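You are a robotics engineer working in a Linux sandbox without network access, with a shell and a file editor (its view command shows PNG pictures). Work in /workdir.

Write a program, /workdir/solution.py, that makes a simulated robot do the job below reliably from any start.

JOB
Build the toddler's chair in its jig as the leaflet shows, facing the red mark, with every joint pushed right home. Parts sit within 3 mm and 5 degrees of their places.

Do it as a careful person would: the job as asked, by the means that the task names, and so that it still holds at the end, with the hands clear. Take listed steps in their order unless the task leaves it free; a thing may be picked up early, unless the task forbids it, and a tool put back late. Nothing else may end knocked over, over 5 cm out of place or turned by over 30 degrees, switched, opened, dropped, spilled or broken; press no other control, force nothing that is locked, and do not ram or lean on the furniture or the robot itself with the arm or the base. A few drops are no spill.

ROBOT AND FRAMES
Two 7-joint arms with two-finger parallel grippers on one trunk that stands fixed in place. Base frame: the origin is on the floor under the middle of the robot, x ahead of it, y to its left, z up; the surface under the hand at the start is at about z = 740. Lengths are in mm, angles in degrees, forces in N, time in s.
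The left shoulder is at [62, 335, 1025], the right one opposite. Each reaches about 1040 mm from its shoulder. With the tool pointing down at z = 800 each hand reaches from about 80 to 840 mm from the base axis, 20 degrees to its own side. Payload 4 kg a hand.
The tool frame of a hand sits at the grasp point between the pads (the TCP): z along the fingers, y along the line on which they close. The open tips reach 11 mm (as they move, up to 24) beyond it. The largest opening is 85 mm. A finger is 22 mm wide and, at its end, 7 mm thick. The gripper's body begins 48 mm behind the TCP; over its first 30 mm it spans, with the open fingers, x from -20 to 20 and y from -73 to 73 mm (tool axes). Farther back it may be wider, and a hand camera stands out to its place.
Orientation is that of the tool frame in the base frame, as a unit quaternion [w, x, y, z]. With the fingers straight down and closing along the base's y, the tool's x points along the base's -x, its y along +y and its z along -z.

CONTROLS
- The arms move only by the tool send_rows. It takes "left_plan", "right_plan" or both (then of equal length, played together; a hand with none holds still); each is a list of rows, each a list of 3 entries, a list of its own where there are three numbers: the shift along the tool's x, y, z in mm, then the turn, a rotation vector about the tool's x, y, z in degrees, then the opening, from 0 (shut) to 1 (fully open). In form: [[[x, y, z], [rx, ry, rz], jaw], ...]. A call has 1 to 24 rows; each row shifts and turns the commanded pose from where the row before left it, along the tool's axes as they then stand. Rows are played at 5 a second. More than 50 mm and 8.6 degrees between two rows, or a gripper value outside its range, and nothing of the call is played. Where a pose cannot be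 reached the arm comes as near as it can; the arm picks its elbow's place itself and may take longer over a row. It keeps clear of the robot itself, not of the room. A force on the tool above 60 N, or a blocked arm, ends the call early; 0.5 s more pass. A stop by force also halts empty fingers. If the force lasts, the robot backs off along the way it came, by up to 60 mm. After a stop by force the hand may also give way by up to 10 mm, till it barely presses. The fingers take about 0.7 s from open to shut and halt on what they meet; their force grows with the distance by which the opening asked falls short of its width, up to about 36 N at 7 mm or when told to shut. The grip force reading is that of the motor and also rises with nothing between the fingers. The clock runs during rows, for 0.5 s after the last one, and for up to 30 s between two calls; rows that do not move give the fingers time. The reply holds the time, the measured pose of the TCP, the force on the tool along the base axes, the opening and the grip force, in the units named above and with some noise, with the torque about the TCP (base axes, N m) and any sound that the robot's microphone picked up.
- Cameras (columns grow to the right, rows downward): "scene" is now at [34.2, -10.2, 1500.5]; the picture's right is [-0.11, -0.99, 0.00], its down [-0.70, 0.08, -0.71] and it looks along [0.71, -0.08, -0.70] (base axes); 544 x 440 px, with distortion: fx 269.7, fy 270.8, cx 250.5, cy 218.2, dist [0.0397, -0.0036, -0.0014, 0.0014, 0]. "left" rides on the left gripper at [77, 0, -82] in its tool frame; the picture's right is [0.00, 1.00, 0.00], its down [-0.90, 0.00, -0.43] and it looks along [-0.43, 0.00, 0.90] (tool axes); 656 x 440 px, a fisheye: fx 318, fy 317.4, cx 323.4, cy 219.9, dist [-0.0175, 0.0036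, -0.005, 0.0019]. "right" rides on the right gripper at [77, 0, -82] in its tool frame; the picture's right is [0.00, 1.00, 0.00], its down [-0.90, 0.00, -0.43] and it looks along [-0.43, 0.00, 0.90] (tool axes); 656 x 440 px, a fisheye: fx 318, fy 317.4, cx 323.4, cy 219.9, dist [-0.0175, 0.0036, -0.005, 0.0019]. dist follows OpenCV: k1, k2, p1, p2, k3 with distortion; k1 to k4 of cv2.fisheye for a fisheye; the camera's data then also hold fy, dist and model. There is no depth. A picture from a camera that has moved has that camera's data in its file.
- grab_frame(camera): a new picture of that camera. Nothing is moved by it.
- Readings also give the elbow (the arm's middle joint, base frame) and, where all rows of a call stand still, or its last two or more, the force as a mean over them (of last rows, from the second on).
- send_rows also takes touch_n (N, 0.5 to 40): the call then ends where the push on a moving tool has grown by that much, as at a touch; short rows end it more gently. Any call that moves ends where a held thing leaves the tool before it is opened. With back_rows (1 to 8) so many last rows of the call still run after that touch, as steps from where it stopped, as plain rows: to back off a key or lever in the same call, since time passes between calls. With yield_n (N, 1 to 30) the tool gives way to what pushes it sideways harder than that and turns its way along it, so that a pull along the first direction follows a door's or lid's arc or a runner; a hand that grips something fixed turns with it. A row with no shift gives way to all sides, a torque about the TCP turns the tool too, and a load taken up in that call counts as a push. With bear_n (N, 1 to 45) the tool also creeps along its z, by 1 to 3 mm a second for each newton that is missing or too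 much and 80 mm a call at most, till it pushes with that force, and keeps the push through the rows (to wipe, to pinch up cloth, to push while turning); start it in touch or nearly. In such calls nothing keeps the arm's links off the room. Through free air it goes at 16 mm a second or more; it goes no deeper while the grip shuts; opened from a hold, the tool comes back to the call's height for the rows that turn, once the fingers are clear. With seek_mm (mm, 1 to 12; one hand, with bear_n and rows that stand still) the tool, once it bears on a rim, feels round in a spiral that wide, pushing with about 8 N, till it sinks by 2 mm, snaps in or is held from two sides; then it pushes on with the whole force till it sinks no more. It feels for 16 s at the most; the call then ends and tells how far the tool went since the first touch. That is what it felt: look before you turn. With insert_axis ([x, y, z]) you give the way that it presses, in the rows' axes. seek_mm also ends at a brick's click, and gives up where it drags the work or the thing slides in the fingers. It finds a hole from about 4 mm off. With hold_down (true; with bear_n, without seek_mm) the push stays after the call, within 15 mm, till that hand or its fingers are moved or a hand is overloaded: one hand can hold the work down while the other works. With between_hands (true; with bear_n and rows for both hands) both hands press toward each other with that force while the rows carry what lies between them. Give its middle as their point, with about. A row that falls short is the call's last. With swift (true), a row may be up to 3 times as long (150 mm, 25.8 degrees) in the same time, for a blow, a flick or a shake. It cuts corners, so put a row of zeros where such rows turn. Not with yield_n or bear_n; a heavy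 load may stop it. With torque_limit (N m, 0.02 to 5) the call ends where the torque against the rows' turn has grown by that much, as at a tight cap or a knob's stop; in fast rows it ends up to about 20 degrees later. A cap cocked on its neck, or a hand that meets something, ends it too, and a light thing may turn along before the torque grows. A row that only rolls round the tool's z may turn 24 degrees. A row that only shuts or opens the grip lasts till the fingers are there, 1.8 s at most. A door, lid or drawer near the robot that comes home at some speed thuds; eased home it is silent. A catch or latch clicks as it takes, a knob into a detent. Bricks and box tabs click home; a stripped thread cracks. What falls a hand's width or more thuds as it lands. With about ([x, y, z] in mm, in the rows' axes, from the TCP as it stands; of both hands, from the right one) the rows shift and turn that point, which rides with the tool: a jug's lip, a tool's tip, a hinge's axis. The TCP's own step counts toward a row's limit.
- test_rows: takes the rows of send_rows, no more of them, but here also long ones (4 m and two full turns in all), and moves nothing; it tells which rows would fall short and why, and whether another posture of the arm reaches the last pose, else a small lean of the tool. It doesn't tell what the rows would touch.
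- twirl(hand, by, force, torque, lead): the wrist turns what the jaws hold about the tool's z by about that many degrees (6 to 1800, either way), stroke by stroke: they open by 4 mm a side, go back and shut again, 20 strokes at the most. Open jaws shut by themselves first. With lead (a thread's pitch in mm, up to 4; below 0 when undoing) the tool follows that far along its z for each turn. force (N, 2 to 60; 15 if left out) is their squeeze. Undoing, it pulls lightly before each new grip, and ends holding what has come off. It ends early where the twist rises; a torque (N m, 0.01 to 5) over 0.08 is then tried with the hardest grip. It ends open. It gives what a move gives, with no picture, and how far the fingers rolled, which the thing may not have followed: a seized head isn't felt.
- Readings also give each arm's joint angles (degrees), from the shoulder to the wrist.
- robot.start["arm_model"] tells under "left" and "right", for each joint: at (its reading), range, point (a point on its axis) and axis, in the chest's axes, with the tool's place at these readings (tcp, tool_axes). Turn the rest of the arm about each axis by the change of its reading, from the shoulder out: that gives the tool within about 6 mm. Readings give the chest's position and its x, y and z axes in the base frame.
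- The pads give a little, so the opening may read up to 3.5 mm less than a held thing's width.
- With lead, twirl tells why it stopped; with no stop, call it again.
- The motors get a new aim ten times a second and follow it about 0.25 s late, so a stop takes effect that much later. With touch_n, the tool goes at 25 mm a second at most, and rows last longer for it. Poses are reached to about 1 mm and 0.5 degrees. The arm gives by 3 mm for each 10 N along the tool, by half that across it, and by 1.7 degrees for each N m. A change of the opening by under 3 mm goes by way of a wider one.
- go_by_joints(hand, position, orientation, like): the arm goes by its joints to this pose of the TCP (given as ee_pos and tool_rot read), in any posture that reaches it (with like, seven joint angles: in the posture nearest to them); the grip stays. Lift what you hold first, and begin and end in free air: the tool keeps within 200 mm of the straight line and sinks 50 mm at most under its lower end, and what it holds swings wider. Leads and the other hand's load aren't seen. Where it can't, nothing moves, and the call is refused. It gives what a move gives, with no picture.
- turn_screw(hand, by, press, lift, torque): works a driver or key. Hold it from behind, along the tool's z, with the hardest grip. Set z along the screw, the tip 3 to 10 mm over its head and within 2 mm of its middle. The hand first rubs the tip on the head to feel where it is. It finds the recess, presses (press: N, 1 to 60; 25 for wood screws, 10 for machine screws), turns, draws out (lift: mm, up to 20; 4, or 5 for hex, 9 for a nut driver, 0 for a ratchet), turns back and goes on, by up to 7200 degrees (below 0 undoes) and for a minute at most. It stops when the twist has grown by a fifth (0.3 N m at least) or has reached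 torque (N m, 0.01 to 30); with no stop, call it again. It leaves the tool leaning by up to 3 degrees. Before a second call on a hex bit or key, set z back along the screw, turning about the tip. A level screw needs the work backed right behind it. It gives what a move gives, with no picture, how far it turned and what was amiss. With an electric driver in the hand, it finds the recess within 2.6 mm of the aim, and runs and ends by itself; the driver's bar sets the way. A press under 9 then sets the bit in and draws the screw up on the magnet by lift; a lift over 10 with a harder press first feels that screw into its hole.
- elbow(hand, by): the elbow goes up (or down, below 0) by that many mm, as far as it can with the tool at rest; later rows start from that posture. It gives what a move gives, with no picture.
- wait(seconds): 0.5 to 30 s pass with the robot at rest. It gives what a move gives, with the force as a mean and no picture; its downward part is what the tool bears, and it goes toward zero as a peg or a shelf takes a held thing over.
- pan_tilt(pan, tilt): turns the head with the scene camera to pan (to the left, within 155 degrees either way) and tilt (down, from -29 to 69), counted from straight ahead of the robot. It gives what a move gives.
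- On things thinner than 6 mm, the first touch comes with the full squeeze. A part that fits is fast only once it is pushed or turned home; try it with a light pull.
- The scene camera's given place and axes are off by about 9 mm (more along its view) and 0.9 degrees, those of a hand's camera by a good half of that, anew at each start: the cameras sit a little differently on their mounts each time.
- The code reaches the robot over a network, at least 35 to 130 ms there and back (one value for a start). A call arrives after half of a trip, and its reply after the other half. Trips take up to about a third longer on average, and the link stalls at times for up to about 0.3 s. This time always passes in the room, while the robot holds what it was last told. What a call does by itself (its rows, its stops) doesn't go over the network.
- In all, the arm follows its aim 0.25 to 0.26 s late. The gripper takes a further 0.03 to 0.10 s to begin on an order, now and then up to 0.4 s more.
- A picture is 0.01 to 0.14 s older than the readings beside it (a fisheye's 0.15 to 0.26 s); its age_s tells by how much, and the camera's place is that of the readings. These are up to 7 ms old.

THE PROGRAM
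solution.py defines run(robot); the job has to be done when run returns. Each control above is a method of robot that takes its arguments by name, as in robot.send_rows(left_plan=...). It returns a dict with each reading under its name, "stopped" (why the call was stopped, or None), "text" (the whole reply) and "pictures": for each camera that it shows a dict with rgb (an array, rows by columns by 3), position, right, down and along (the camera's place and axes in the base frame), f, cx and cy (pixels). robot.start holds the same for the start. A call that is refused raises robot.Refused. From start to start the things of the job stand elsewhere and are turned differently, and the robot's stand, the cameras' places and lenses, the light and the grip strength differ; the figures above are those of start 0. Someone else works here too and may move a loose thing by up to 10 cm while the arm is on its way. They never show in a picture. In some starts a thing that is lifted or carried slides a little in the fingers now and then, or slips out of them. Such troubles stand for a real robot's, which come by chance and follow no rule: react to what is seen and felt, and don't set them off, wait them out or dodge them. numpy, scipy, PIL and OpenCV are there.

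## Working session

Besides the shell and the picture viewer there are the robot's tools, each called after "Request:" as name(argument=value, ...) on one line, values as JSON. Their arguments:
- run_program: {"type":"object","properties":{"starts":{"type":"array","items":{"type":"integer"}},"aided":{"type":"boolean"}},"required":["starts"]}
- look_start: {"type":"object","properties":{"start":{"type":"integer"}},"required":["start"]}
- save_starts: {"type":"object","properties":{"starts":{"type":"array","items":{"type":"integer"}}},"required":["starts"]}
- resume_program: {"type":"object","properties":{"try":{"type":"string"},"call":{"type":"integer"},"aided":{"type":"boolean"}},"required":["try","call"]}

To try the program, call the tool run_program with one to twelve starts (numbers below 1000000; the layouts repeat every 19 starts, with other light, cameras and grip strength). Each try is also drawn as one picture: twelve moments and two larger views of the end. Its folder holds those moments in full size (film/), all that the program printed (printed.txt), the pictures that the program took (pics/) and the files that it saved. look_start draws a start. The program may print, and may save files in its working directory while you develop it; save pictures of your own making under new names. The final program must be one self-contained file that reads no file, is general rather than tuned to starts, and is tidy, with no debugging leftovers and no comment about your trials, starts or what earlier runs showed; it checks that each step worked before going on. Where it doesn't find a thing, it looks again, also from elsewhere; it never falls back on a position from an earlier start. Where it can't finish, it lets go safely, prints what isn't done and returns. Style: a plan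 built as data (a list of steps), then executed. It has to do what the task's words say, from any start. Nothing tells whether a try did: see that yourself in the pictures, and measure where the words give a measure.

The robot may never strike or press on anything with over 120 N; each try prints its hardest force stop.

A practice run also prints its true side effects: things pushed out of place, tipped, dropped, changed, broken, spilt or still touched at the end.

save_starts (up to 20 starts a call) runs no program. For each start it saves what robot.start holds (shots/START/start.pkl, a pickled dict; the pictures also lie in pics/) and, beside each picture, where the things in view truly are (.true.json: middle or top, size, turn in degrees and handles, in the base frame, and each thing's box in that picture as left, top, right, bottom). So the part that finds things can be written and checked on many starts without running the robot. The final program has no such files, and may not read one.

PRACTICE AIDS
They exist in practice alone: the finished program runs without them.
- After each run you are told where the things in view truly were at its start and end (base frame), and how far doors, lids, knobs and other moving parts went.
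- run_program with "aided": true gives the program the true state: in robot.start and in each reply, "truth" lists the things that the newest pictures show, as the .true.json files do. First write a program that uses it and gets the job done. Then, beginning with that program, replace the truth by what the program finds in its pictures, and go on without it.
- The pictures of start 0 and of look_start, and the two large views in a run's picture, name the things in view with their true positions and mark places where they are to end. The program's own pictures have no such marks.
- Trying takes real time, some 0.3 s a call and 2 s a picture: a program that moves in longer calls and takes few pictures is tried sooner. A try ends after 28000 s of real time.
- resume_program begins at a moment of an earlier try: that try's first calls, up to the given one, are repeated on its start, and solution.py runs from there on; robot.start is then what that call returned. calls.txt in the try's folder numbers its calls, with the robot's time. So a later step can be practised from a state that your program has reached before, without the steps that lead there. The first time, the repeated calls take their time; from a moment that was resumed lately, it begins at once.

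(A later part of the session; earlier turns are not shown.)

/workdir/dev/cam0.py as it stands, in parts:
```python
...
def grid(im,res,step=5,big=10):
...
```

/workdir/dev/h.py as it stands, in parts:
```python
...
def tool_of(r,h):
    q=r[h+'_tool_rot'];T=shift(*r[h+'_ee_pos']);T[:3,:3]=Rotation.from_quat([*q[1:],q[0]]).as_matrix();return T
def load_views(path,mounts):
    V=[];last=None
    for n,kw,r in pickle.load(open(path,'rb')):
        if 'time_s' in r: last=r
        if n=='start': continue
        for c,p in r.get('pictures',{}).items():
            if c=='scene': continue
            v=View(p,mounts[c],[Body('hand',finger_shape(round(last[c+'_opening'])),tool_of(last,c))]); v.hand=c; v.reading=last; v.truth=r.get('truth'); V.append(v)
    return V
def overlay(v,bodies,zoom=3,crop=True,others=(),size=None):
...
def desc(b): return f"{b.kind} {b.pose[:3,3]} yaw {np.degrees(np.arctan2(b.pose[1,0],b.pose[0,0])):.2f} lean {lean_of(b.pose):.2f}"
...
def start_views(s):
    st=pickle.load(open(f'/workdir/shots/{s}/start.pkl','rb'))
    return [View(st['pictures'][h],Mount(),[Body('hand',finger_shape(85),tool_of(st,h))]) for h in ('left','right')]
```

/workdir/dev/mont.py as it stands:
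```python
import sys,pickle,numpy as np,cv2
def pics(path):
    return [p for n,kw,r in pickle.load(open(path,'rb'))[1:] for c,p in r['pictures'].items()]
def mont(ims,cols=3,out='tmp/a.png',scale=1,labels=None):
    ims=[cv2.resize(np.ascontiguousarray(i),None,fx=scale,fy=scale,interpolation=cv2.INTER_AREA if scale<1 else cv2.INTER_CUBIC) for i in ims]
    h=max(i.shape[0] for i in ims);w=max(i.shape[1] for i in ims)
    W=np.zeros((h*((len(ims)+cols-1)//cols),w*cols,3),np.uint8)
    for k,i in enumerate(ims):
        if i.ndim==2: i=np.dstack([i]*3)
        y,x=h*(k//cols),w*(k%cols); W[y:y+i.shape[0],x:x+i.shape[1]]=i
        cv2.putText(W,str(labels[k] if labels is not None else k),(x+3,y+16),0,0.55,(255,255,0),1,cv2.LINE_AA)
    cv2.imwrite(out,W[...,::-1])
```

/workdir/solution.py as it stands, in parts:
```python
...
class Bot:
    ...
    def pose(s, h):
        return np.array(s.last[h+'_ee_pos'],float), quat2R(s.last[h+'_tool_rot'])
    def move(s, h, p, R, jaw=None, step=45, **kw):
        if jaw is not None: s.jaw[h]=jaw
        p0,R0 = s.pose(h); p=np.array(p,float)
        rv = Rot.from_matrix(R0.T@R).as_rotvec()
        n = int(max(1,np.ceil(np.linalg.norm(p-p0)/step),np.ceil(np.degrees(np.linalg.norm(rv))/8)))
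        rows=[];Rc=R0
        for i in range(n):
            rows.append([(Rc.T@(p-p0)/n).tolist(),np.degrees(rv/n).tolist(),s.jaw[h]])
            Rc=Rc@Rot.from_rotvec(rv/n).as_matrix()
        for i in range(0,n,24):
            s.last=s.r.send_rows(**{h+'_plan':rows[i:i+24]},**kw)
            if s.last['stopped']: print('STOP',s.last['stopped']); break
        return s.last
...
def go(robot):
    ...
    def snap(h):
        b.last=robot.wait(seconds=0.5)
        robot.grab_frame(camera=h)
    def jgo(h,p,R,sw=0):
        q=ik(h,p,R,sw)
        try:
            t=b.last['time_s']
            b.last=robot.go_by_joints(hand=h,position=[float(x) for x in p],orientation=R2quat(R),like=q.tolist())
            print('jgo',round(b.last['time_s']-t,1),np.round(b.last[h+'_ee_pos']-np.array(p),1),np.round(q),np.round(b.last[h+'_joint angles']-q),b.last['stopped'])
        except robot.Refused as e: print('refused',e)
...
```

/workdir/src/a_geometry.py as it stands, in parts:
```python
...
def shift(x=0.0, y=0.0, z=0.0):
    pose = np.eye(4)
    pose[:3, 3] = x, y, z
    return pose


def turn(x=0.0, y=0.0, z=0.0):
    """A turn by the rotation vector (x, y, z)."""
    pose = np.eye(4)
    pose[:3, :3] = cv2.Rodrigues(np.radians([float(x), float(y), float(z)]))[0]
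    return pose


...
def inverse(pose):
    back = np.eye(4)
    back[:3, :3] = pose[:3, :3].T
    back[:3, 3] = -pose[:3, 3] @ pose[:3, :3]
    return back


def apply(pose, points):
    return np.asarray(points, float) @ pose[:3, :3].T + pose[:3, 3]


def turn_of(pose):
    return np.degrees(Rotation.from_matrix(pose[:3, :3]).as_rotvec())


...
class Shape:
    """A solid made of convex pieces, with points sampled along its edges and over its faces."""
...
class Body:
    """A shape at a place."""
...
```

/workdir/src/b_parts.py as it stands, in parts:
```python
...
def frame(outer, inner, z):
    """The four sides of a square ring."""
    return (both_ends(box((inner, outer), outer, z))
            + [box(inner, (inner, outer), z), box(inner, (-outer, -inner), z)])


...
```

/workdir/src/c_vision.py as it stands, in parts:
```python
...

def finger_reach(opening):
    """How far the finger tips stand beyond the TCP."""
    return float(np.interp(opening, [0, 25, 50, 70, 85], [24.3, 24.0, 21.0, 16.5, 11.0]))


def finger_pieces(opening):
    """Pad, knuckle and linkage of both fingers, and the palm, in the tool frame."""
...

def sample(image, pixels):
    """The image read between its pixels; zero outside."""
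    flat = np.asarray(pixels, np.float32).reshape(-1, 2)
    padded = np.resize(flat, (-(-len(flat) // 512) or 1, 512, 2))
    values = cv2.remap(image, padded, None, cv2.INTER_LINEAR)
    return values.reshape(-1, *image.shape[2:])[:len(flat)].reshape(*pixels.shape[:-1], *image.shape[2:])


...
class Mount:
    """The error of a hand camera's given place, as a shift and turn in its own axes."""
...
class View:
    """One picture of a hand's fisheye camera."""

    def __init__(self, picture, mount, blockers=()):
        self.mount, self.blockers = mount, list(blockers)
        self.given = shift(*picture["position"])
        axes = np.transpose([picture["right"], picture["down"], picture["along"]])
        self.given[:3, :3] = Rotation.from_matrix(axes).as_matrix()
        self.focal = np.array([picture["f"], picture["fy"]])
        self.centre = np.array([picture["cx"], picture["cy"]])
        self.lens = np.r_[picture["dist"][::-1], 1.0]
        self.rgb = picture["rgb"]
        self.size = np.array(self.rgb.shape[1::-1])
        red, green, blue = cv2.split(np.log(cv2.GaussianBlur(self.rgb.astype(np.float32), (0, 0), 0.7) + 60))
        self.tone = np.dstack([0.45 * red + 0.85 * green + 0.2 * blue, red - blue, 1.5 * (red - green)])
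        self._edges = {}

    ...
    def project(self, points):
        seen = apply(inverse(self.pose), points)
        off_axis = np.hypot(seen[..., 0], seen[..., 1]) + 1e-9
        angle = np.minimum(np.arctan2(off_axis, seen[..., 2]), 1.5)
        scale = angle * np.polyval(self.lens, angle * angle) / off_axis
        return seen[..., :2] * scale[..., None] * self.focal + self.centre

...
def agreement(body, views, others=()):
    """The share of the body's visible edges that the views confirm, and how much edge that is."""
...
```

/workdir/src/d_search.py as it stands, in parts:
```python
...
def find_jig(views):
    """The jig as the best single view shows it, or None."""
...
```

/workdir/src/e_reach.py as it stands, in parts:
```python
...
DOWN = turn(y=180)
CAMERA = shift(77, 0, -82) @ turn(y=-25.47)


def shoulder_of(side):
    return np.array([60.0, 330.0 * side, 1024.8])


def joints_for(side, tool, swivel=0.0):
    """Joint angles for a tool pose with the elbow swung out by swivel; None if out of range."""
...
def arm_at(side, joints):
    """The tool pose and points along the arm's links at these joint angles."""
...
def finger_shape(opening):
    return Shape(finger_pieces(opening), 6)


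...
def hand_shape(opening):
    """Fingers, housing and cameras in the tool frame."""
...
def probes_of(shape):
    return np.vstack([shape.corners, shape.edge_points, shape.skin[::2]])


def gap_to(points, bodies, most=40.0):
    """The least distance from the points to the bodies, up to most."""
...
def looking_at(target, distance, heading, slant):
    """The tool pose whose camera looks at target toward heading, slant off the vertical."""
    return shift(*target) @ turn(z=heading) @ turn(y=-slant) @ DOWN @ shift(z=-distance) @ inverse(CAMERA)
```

```bash
cd /workdir; cat > src/f_hand.py <<'EOF'
# ---------------------------------------------------------------------------- moving

class Trouble(Exception):
    """A step went wrong in a way that a new look and a new plan may mend."""


class Slipped(Trouble):
    """The held part has left the fingers."""


@dataclass(eq=False)
class Stance:
    """A tool pose with the joint angles that reach it."""
    tool: np.ndarray
    joints: np.ndarray


class Room:
    """What is known to be where, and the robot's latest readings."""

    def __init__(self, robot):
        self.robot, self.readings = robot, robot.start
        self.table_z = TABLE_Z
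        self.bodies = []
        self.hands = [Hand(self, name) for name in ("right", "left")]

    def call(self, control, **arguments):
        try:
            reply = getattr(self.robot, control)(**arguments)
        except self.robot.Refused as refusal:
            raise Trouble(f"{control} was refused: {refusal}") from None
        if "time_s" in reply:
            self.readings = reply
        return reply

    def besides(self, *bodies):
        return [body for body in self.bodies if body not in bodies]

    def gap(self, points, bodies, most=40.0):
        return gap_to(points, bodies, min(most, points[:, 2].min() - self.table_z))


class Hand:
    """One arm with its gripper and camera. load is the held part, placed in the tool frame."""

    def __init__(self, room, name):
        self.room, self.name, self.side = room, name, SIDE[name]
        self.mount = Mount()
        self.aim, self.jaw, self.load = self.tool, self.opening / 85, None

    def reading(self, what):
        return np.array(self.room.readings[f"{self.name}_{what}"], float)

    @property
    def tool(self):
        pose = shift(*self.reading("ee_pos"))
        pose[:3, :3] = Rotation.from_quat(np.roll(self.reading("tool_rot"), -1)).as_matrix()
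        return pose

    @property
    def joints(self):
        return self.reading("joint angles")

    @property
    def opening(self):
        return float(np.clip(self.reading("opening"), 0, 85))

    @property
    def other(self):
        return next(hand for hand in self.room.hands if hand is not self)

    @property
    def body(self):
        return Body("hand", hand_shape(round(self.opening)), self.tool)

    def stance(self, tool):
        """A stance for the tool pose with the elbow as high as may be; None if out of reach."""
        if norm(tool[:3, 3] - WRIST_TO_TCP * tool[:3, 2] - shoulder_of(self.side)) < UPPER_ARM + FOREARM:
            for swivel in (0, -20, 20, -40):
                joints = joints_for(self.side, tool, swivel)
                if joints is not None:
                    return Stance(tool, joints)
        return None

    def effort(self, stance):
        """About how many seconds the arm takes to get to a stance."""
        return abs(stance.joints - self.joints).max() / 20

    def arm_gap(self, joints, bodies):
        """How far the arm's links stay from the bodies, the table and the other arm."""
        links, others = arm_at(self.side, joints)[1], arm_at(self.other.side, self.other.joints)[1]
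        return min(self.room.gap(links, bodies + [self.other.body], 120) - 50,
                   norm(links[:, None] - others, axis=2).min() - 110)

    def probes(self):
        points = probes_of(hand_shape(round(self.opening)))
        return np.vstack([points, apply(self.load.pose, probes_of(self.load.shape))]) if self.load else points

    def _move(self, control, **arguments):
        """Makes a call that moves this hand and tells whether it ended at a touch."""
        stopped = self.room.call(control, **arguments)["stopped"]
        if stopped:
            self.aim = self.tool
        if self.load and (self.opening < 3 or "left the tool" in (stopped or "")):
            raise Slipped(f"the {self.load.kind} slipped out of the {self.name} hand")
        if stopped and not {"touch_n", "bear_n"} & set(arguments):
            raise Trouble(stopped)
        return bool(stopped)

    def rows(self, rows, **options):
        return self._move("send_rows", **{f"{self.name}_plan": rows}, **options)

    def still(self, count, **options):
        return self.rows([[[0, 0, 0], [0, 0, 0], self.jaw]] * count, **options)

    def line(self, goal, step=25.0, **options):
        """Moves the tool straight to goal; tells whether a touch ended the move."""
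        start = self.aim
        way, twist = goal[:3, 3] - start[:3, 3], turn_of(inverse(start) @ goal)
        count = int(min(24, max(norm(way) / step, norm(twist) / 4) + 1))
        rows = [[(way @ (start @ turn(*twist * i / count))[:3, :3] / count).tolist(),
                 (twist / count).tolist(), self.jaw] for i in range(count)]
        touched = self.rows(rows, **options)
        share = (self.tool[:3, 3] - start[:3, 3]) @ way / (way @ way + 1e-6) if touched else 1.0
        self.aim = shift(*way * share) @ start @ turn(*twist * np.clip(share, 0, 1))
        return touched

    def grip(self, opening):
        """Sets the fingers to an opening in mm; zero grips as hard as they can."""
        if abs(self.jaw - opening / 85) > 0.01:
            self.jaw = opening / 85
            self.still(2)

    def press(self, force, rows=6, **options):
        """Bears straight down with that force."""
        self.still(rows, bear_n=force, insert_axis=(-self.aim[2, :3]).tolist(), **options)
        self.aim = self.tool

    def swing(self, stance):
        """Goes to a stance along a straight line in the joint angles."""
        quaternion = np.roll(Rotation.from_matrix(stance.tool[:3, :3]).as_quat(), 1)
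        self._move("go_by_joints", hand=self.name, position=stance.tool[:3, 3].tolist(),
                   orientation=quaternion.tolist(), like=stance.joints.tolist())
        self.aim = stance.tool

    def route(self, goal):
        """The stances by which the arm gets to goal clear of everything known; None if there are none."""
        probes, bodies = self.probes(), self.room.bodies + [self.other.body]

        def gap(joints):
            return min(self.room.gap(apply(arm_at(self.side, joints)[0], probes), bodies),
                       self.arm_gap(joints, self.room.bodies))

        @functools.cache
        def clear(start, end):
            ends = [arm_at(self.side, joints)[0][:3, 3] for joints in (start, end)]
            count = int(max(norm(ends[1] - ends[0]) / 15, abs(np.subtract(end, start)).max() / 5)) + 3
            need = min(20.0, 0.7 * gap(start) - 1, 0.7 * gap(end) - 1)
            return all(gap(joints) > need for joints in np.linspace(start, end, count)[1:-1])

        def raised(joints, by):
            """The arm lifted at the shoulder, the tool kept as upright as the wrist allows."""
            lifted = joints + by * np.array([0, -1, 0, 0.25, 0, 0.75, 0])
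            return np.clip(lifted, -JOINT_LIMITS, JOINT_LIMITS)

        first, last = self.joints, goal.joints
        options = [[]]
        for by in (6, 12, 20, 30):
            high = [raised(joints, by) for joints in (first, (first + last) / 2, last)]
            options += [[high[0]], [high[2]], [high[1]], [high[0], high[2]], high]
        for stops in options:
            path = [tuple(joints) for joints in (first, *stops, last)]
            if all(gap(joints) > 25 for joints in stops) and all(map(clear, path, path[1:])):
                return [Stance(arm_at(self.side, joints)[0], joints) for joints in stops] + [goal]
        return None

    def travel(self, goal):
        route = self.route(goal)
        if route is None:
            raise Trouble(f"the {self.name} arm has no clear way")
        for stance in route:
            self.swing(stance)

    def park(self):
        """Takes the arm up and back, out of the other's way."""
        joints = np.array([-20 * (self.side > 0), -10, 0, 105, 0, 85, np.clip(self.joints[6], -150, 150)])
        if abs(joints - self.joints).max() > 12:
            self.travel(Stance(arm_at(self.side, joints)[0], joints))

    def view_of(self, picture):
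        fingers = Body("fingers", finger_shape(round(self.opening)), self.tool)
        return View(picture, self.mount, [fingers])

    def look(self):
        """A picture taken after the arm has come to rest."""
        self.room.call("wait", seconds=0.5)
        return self.view_of(self.room.call("grab_frame", camera=self.name)["pictures"][self.name])


EOF
cat > dev/rec.py <<'EOF'


import pickle, time, traceback
_run = run
class _Rec:
    def __init__(s, robot):
        s._r=robot; s.start=robot.start; s.Refused=robot.Refused; s.log=[('start',{},s.lean(robot.start))]; s.t=0
    def lean(s,r):
        r=dict(r); r['pictures']={c:{k:v for k,v in p.items() if k!='rgb'} for c,p in r.get('pictures',{}).items()}; return r
    def __getattr__(s,n):
        def f(**kw):
            t=time.time(); r=getattr(s._r,n)(**kw); s.t+=time.time()-t; s.log.append((n,kw,s.lean(r))); return r
        return f
NOTES=[]
def note(*a, **k):
    if a: print(f'[{len(REC.log)-1}]', *a)
    if k: NOTES.append((len(REC.log)-1,k))
def run(robot):
    global REC
    np.set_printoptions(precision=1,suppress=True,linewidth=160)
    REC=_Rec(robot); t=time.time()
    try: _run(REC)
    finally:
        pickle.dump(REC.log,open('log.pkl','wb')); pickle.dump(NOTES,open('notes.pkl','wb'))
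        print('real',round(time.time()-t),'in calls',round(REC.t),'cpu',round(time.process_time()))
EOF
cat > dev/main_survey.py <<'EOF'
SURVEY = [(430, 0, 370, 180, 5), (430, 330, 390, 180, 0), (560, 170, 370, 180, 0), (680, 330, 390, 180, 0),
          (840, 330, 390, 180, -15), (840, 100, 390, 180, -15), (690, 0, 370, 200, 0)]
def run(robot):
    room=Room(robot)
    jig=find_jig([h.view_of(robot.start['pictures'][h.name]) for h in room.hands])
    jx,jy=jig.pose[:2,3]; note(jig=jig.pose)
    room.bodies=[Body('unknown',Shape([box((300,1200),700,(740,945))],50),np.eye(4))]
    room.hands[1].park()
    for h in room.hands:
        T=[looking_at([x,jy+h.side*y,760],d,h.side*hd,sl) for x,y,d,hd,sl in SURVEY]
        T+=[looking_at([jx+x,jy+h.side*y,760],d,h.side*hd,sl) for x,y,d,hd,sl in [(0,0,350,290,30),(-40,0,230,270,25),(0,0,260,180,0),(-40,0,230,90,25),(0,60,350,90,10)]]
        for i,t in enumerate(T):
            s=h.stance(t)
            if s is None: print('skip',h.name,i); continue
            h.travel(s) if i<8 else h.swing(s)
            h.look()
        h.park()
    robot.grab_frame(camera='scene')
EOF
cat src/[a-f]_*.py dev/main_survey.py dev/rec.py > solution.py
```

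```text
(no output)
```

Request:
run_program(starts=[0,13])

```text
start 0: the program ran to its end; ended at 130 s after 76 calls; force stops 0; side effects: none; picture: runs/007_start0/film.png
truly, at the start (base frame, mm): slotted leg middle [433.0, -223.0, 805.0], turned -44.0 degrees; slotted leg middle [459.0, -314.0, 805.0], turned 180.0 degrees; slotted leg middle [461.0, -416.0, 805.0], turned -139.0 degrees; slotted leg middle [581.0, -570.0, 805.0], turned -89.0 degrees; plain rail middle [520.0, -289.0, 757.0], turned 91.0 degrees; plain rail middle [575.0, -325.0, 757.0], turned -93.0 degrees; pinned rail middle [856.0, -79.0, 765.0], turned 13.0 degrees; pinned rail middle [634.0, -318.0, 765.0], turned -100.0 degrees; seat board middle [454.0, 283.0, 748.0], turned -87.0 degrees; seat board middle [539.0, 269.0, 748.0], turned -90.0 degrees; seat board middle [623.0, 260.0, 748.0], turned -88.0 degrees; seat board middle [728.0, 226.0, 748.0], turned -90.0 degrees; square peg middle [595.0, -482.0, 793.0], turned -83.0 degrees; square peg middle [650.0, -476.0, 793.0], turned -83.0 degrees; grooved post middle [724.0, -466.0, 844.0], turned -83.0 degrees; grooved post middle [788.0, -458.0, 844.0], turned 97.0 degrees
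truly, at the end (base frame, mm): slotted leg middle [433.0, -223.0, 805.0], turned -44.0 degrees; slotted leg middle [459.0, -314.0, 805.0], turned 180.0 degrees; slotted leg middle [461.0, -416.0, 805.0], turned -139.0 degrees; slotted leg middle [581.0, -570.0, 805.0], turned -89.0 degrees; plain rail middle [520.0, -289.0, 757.0], turned 91.0 degrees; plain rail middle [575.0, -325.0, 757.0], turned -93.0 degrees; pinned rail middle [856.0, -79.0, 765.0], turned 13.0 degrees; pinned rail middle [634.0, -318.0, 765.0], turned -100.0 degrees; seat board middle [454.0, 283.0, 748.0], turned -87.0 degrees; seat board middle [539.0, 269.0, 748.0], turned -90.0 degrees; seat board middle [623.0, 260.0, 748.0], turned -88.0 degrees; seat board middle [728.0, 226.0, 748.0], turned -90.0 degrees; square peg middle [595.0, -482.0, 793.0], turned -83.0 degrees; square peg middle [650.0, -476.0, 793.0], turned -83.0 degrees; grooved post middle [724.0, -466.0, 844.0], turned -83.0 degrees; grooved post middle [788.0, -458.0, 844.0], turned 97.0 degrees
real 145 in calls 142 cpu 4

start 13: the program ran to its end; ended at 130 s after 74 calls; force stops 0; side effects: none; picture: runs/007_start13/film.png
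truly, at the start (base frame, mm): slotted leg middle [422.0, -116.0, 805.0], turned 88.0 degrees; slotted leg middle [404.0, -30.0, 805.0], turned 10.0 degrees; slotted leg middle [749.0, -421.0, 805.0], turned 16.0 degrees; slotted leg middle [443.0, -332.0, 805.0], turned 89.0 degrees; plain rail middle [471.0, -191.0, 757.0], turned -91.0 degrees; plain rail middle [559.0, -121.0, 757.0], turned 87.0 degrees; pinned rail middle [609.0, -167.0, 765.0], turned -95.0 degrees; pinned rail middle [673.0, -167.0, 765.0], turned -76.0 degrees; seat board middle [441.0, 441.0, 748.0], turned -89.0 degrees; seat board middle [522.0, 435.0, 748.0], turned -88.0 degrees; seat board middle [629.0, 449.0, 748.0], turned -83.0 degrees; seat board middle [723.0, 405.0, 748.0], turned -89.0 degrees; square peg middle [600.0, -346.0, 793.0], turned -89.0 degrees; square peg middle [655.0, -344.0, 793.0], turned -89.0 degrees; grooved post middle [730.0, -342.0, 844.0], turned -89.0 degrees; grooved post middle [795.0, -340.0, 844.0], turned 91.0 degrees
truly, at the end (base frame, mm): slotted leg middle [422.0, -116.0, 805.0], turned 88.0 degrees; slotted leg middle [404.0, -30.0, 805.0], turned 10.0 degrees; slotted leg middle [749.0, -421.0, 805.0], turned 16.0 degrees; slotted leg middle [443.0, -332.0, 805.0], turned 89.0 degrees; plain rail middle [471.0, -191.0, 757.0], turned -91.0 degrees; plain rail middle [559.0, -121.0, 757.0], turned 87.0 degrees; pinned rail middle [609.0, -167.0, 765.0], turned -95.0 degrees; pinned rail middle [673.0, -167.0, 765.0], turned -76.0 degrees; seat board middle [441.0, 441.0, 748.0], turned -89.0 degrees; seat board middle [522.0, 435.0, 748.0], turned -88.0 degrees; seat board middle [629.0, 449.0, 748.0], turned -83.0 degrees; seat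 board middle [723.0, 405.0, 748.0], turned -89.0 degrees; square peg middle [600.0, -346.0, 793.0], turned -89.0 degrees; square peg middle [655.0, -344.0, 793.0], turned -89.0 degrees; grooved post middle [730.0, -342.0, 844.0], turned -89.0 degrees; grooved post middle [795.0, -340.0, 844.0], turned 91.0 degrees
skip right 6
real 144 in calls 141 cpu 5
```

```bash
cd /workdir; cat >> dev/h.py <<'EOF'
def load_run(d,mounts=None):
    """log, views (each with .call) of a recorded try"""
    mounts=mounts or {'left':Mount(),'right':Mount()}
    L=pickle.load(open(d+'/log.pkl','rb'));files={c:sorted(glob.glob(f'{d}/pics/*_{c}.png'),key=lambda f:int(os.path.basename(f).split('_')[0])) for c in ('left','right','scene')}
    V=[]
    for i,(n,kw,r) in enumerate(L):
        if 'time_s' in r: last=r
        for c,p in r.get('pictures',{}).items():
            f=files[c].pop(0)
            if c=='scene': continue
            p=dict(p,rgb=cv2.imread(f)[...,::-1].copy())
            v=View(p,mounts[c],[Body('hand',finger_shape(round(min(85,max(0,last[c+'_opening'])))),tool_of(last,c))]); v.hand=c; v.reading=last; v.truth=r.get('truth'); v.call=i; v.tool=tool_of(last,c); V.append(v)
    return L,V,mounts
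EOF
cat > dev/t6.py <<'EOF'
exec(open('dev/h.py').read())
for d in ('runs/007_start0','runs/007_start13'):
    L,V,M=load_run(d)
    for h in M: 
        A=np.array([np.r_[(inverse(v.tool)@v.given)[:3,3],turn_of(inverse(v.tool@CAMERA@turn(z=90))@v.given)] for v in V if v.hand==h]);print(A.mean(0),A.std(0))
    j0=find_jig(V[:2]);j0=j0.at(shift(*j0.pose[:2,3],740))
    for sub in (V,V[::2],V[1::2]):
        for m in M.values(): m.error=np.zeros(6)
        t=time.time()
        j=fit(j0,sub,[20,20,3,0,0,5],reaches=(12,10,8,6,4,3,2,2),mounts=list(M.values()))
        print(desc(j),M['left'].error,M['right'].error,np.round(agreement(j,V),2),round(time.time()-t,1))
mont([overlay(v,[j],1,False) for v in V[2:9]+V[13:21]],5,scale=0.55)
EOF
python3 dev/t6.py
```

```text
[ 76.93  -0.61 -81.52  -0.04  -0.01   0.03] [0.57 0.78 0.13 0.05 0.04 0.06]
[ 76.6    0.05 -81.48  -0.04  -0.01   0.05] [0.47 0.44 0.24 0.04 0.04 0.03]
jig [579.46 -44.11 739.07] yaw -0.04 lean 0.00 [ 4.74 -1.62  4.68 -1.05 -0.29  0.48] [-0.37 -2.17 -2.44  0.5   0.46 -0.27] [   0.67 9264.88] 1.1
jig [579.34 -44.12 739.61] yaw -0.03 lean 0.00 [ 4.48 -1.68  4.27 -1.1  -0.23  0.49] [-0.13 -2.05 -2.87  0.49  0.43 -0.27] [   0.67 9265.13] 0.6
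jig [579.57 -44.17 738.26] yaw -0.03 lean 0.00 [ 5.44 -0.73  5.33 -0.88 -0.39  0.47] [-0.62 -2.11 -1.68  0.53  0.5  -0.28] [   0.66 9258.9 ] 0.6
[ 77.36  -0.23 -81.13  -0.03  -0.03   0.03] [0.69 0.77 0.31 0.03 0.04 0.04]
[ 76.81  -0.31 -81.33  -0.02  -0.03   0.03] [0.42 0.46 0.18 0.05 0.04 0.06]
jig [580.18 105.85 740.02] yaw -0.08 lean 0.00 [ 2.09 -2.55 12.37  0.01 -0.08  0.04] [-0.08 -1.8   2.65 -0.18 -0.58  0.85] [   0.6  9148.28] 1.1
jig [580.02 105.91 740.32] yaw -0.15 lean 0.00 [ 2.01 -1.19 12.17  0.22 -0.09  0.08] [-0.36 -2.54  2.02 -0.31 -0.55  0.9 ] [   0.59 9145.46] 0.6
jig [580.42 105.86 739.88] yaw 0.00 lean 0.00 [ 1.98 -2.74 12.5  -0.   -0.06 -0.04] [ 0.58 -1.28  2.92 -0.06 -0.65  0.81] [   0.6  9114.02] 0.5
```

View /workdir/tmp/a.png

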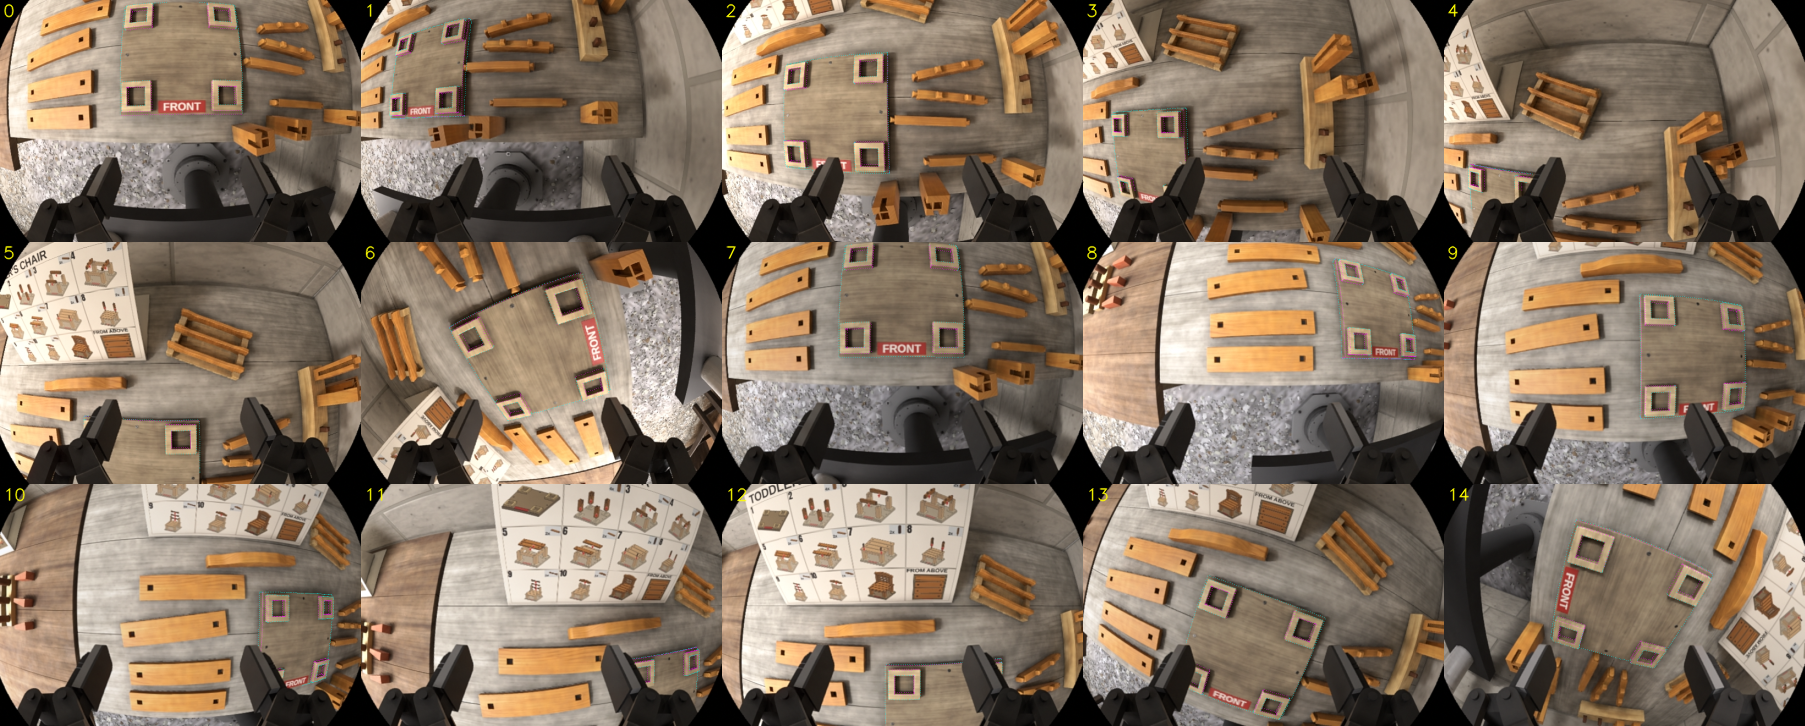

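```bash
cd /workdir; cat > dev/t6.py <<'EOF'
exec(open('dev/h.py').read())
for d in ('runs/007_start0','runs/007_start13'):
    L,V,M=load_run(d)
    for h in M: 
        A=np.array([v.given[:3,3]-(v.tool@CAMERA)[:3,3] for v in V if v.hand==h]);print(h,A.mean(0),A.std(0))
        A=np.array([np.array(r[h+'_ee_pos'])-kw['position'] for n,kw,r in L if n=='go_by_joints' and kw['hand']==h]);print('   goal',A.mean(0),A.std(0))
    j0=find_jig(V[:2]);j0=j0.at(shift(*j0.pose[:2,3],740))
    for mode in (0,1):
        if mode:
            for v in V: v.given[:3,3]=(v.tool@CAMERA)[:3,3]
        for h in M:
            M[h].error=np.zeros(6);sub=[v for v in V if v.hand==h]
            j=fit(j0,sub,[20,20,3,0,0,5],reaches=(12,10,8,6,4,3,2,2,2,2),mounts=[M[h]])
            print(mode,h,desc(j),M[h].error,np.round(agreement(j,sub),3))
EOF
python3 dev/t6.py
```

```text
left [ 0.14  1.12 -0.47] [0.15 0.17 0.12]
   goal [-0.04  0.04  0.08] [0.29 0.35 0.31]
right [-0.53  0.12 -0.7 ] [0.23 0.17 0.18]
   goal [-0.04  0.05 -0.04] [0.36 0.26 0.36]
0 left jig [579.73 -43.68 739.61] yaw 0.03 lean 0.00 [ 4.56 -1.48  4.22 -1.03 -0.28  0.42] [   0.69 4705.09]
0 right jig [579.07 -44.63 739.3 ] yaw -0.02 lean 0.00 [-0.02 -2.02 -2.34  0.49  0.44 -0.3 ] [   0.72 4551.29]
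1 left jig [579.75 -44.79 739.43] yaw 0.01 lean 0.00 [ 4.57 -1.51  4.86 -1.01 -0.29  0.43] [   0.69 4715.23]
1 right jig [579.68 -44.81 739.61] yaw 0.00 lean 0.00 [ 0.22 -2.16 -2.04  0.5   0.44 -0.32] [   0.72 4562.03]
left [ 1.2   0.52 -0.55] [0.15 0.23 0.16]
   goal [-0.15 -0.1   0.14] [0.22 0.25 0.35]
right [ 0.05  0.7  -0.66] [0.15 0.09 0.15]
   goal [-0.06 -0.07 -0.01] [0.31 0.23 0.29]
0 left jig [580.75 105.77 739.81] yaw -0.01 lean 0.00 [ 1.92 -2.44 12.58  0.06 -0.05 -0.04] [   0.62 4895.51]
0 right jig [579.6  106.02 739.6 ] yaw -0.01 lean 0.00 [-0.16 -2.15  2.96 -0.26 -0.57  0.77] [   0.65 4259.57]
1 left jig [579.7  105.32 739.59] yaw -0.01 lean 0.00 [ 1.9  -2.64 13.45  0.06 -0.04 -0.04] [   0.62 4890.  ]
1 right jig [579.7  105.32 739.73] yaw -0.01 lean 0.00 [-0.13 -2.39  3.47 -0.27 -0.57  0.76] [   0.65 4242.59]
```

```bash
cd /workdir; python3 - <<'EOF'
s=open('src/c_vision.py').read()
s=s.replace('''    def __init__(self, picture, mount, blockers=()):
        self.mount, self.blockers = mount, list(blockers)
        self.given = shift(*picture["position"])
        axes = np.transpose([picture["right"], picture["down"], picture["along"]])
        self.given[:3, :3] = Rotation.from_matrix(axes).as_matrix()
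''','''    def __init__(self, picture, mount, tool, opening):
        self.mount, self.tool = mount, tool
        self.blockers = [Body("fingers", finger_shape(round(opening)), tool)]
        self.given = tool @ CAMERA
        axes = np.transpose([picture["right"], picture["down"], picture["along"]])
        self.given[:3, :3] = Rotation.from_matrix(axes).as_matrix()
''')
s=s.replace('''def finger_reach(opening):''','''CAMERA = shift(77, 0, -82) @ turn(y=-25.47)


def finger_reach(opening):''')
fs='''@functools.cache
def finger_shape(opening):
    return Shape(finger_pieces(opening), 6)


'''
s=s.replace("def sample(image",fs+"def sample(image")
open('src/c_vision.py','w').write(s)
s=open('src/e_reach.py').read()
s=s.replace(fs,'').replace("CAMERA = shift(77, 0, -82) @ turn(y=-25.47)\n","")
open('src/e_reach.py','w').write(s)
s=open('src/f_hand.py').read()
s=s.replace('''        fingers = Body("fingers", finger_shape(round(self.opening)), self.tool)
        return View(picture, self.mount, [fingers])''','''        return View(picture, self.mount, self.tool, self.opening)''')
open('src/f_hand.py','w').write(s)
s=open('dev/h.py').read()
s=s.replace("[Body('hand',finger_shape(round(last[c+'_opening'])),tool_of(last,c))]","tool_of(last,c),last[c+'_opening']").replace("[Body('hand',finger_shape(85),tool_of(st,h))]","tool_of(st,h),85").replace("[Body('hand',finger_shape(round(min(85,max(0,last[c+'_opening'])))),tool_of(last,c))]","tool_of(last,c),min(85,max(0,last[c+'_opening']))")
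open('dev/h.py','w').write(s)
s=open('dev/main_survey.py').read()
a=s.index('SURVEY');b=s.index('def run')
s='''SURVEY = {'right':[(430, 0, 370, 180, 5), (430, 330, 390, 180, 0), (560, 170, 370, 180, 0), (660, 380, 390, 180, 0),
          (840, 380, 390, 180, -15), (840, 100, 390, 180, -15)],
 'left':[(480, 330, 390, 180, 0),(780, 330, 390, 180, -10), (860, 100, 390, 180, -20)]}
'''+s[b:]
s=s.replace("in SURVEY]","in SURVEY[h.name]]").replace("[(0,0,350,290,30),(-40,0,230,270,25),(0,0,260,180,0),(-40,0,230,90,25),(0,60,350,90,10)]","[(-40,0,250,270,35),(0,0,260,180,0),(-40,0,230,90,25)]").replace("if i<8","if i<len(T)-3")
open('dev/main_survey.py','w').write(s)
EOF
cat src/[a-f]_*.py dev/main_survey.py dev/rec.py > solution.py
cat > dev/t7.py <<'EOF'
exec(open('dev/h.py').read());exec(open('dev/cam0.py').read())
L,V,M=load_run('runs/007_start0');M['left'].error=np.array([ 4.57,-1.51,4.86,-1.01,-0.29,0.43]);M['right'].error=np.array([0.22,-2.16,-2.04,0.5,0.44,-0.32])
def ortho(v,o,ex,ey,w,h,res):
    u,t=np.meshgrid((np.arange(int(w*res))/res-w/2),(np.arange(int(h*res))/res-h/2))
    return grid(sample(v.rgb,v.project(np.array(o,float)+u[...,None]*np.array(ex)+t[...,None]*np.array(ey))),res,20,40)
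ims=[]
for i in (18,19):
    a=np.radians(15);ims.append(ortho(V[i],[855+140*np.sin(a),180,740+140*np.cos(a)],[0,-1,0],[-np.sin(a),0,-np.cos(a)],480,360,1))
ims.append(ortho(V[7],[880,0,740],[0,-1,0],[-1,0,0],480,360,1))
for i in (3,5,6): ims.append(ortho(V[i],[700,-660,740],[-1,0,0],[0,0,-1],960,720,.5))
mont(ims,3)
EOF
python3 dev/t7.py
```

```text
(no output)
```

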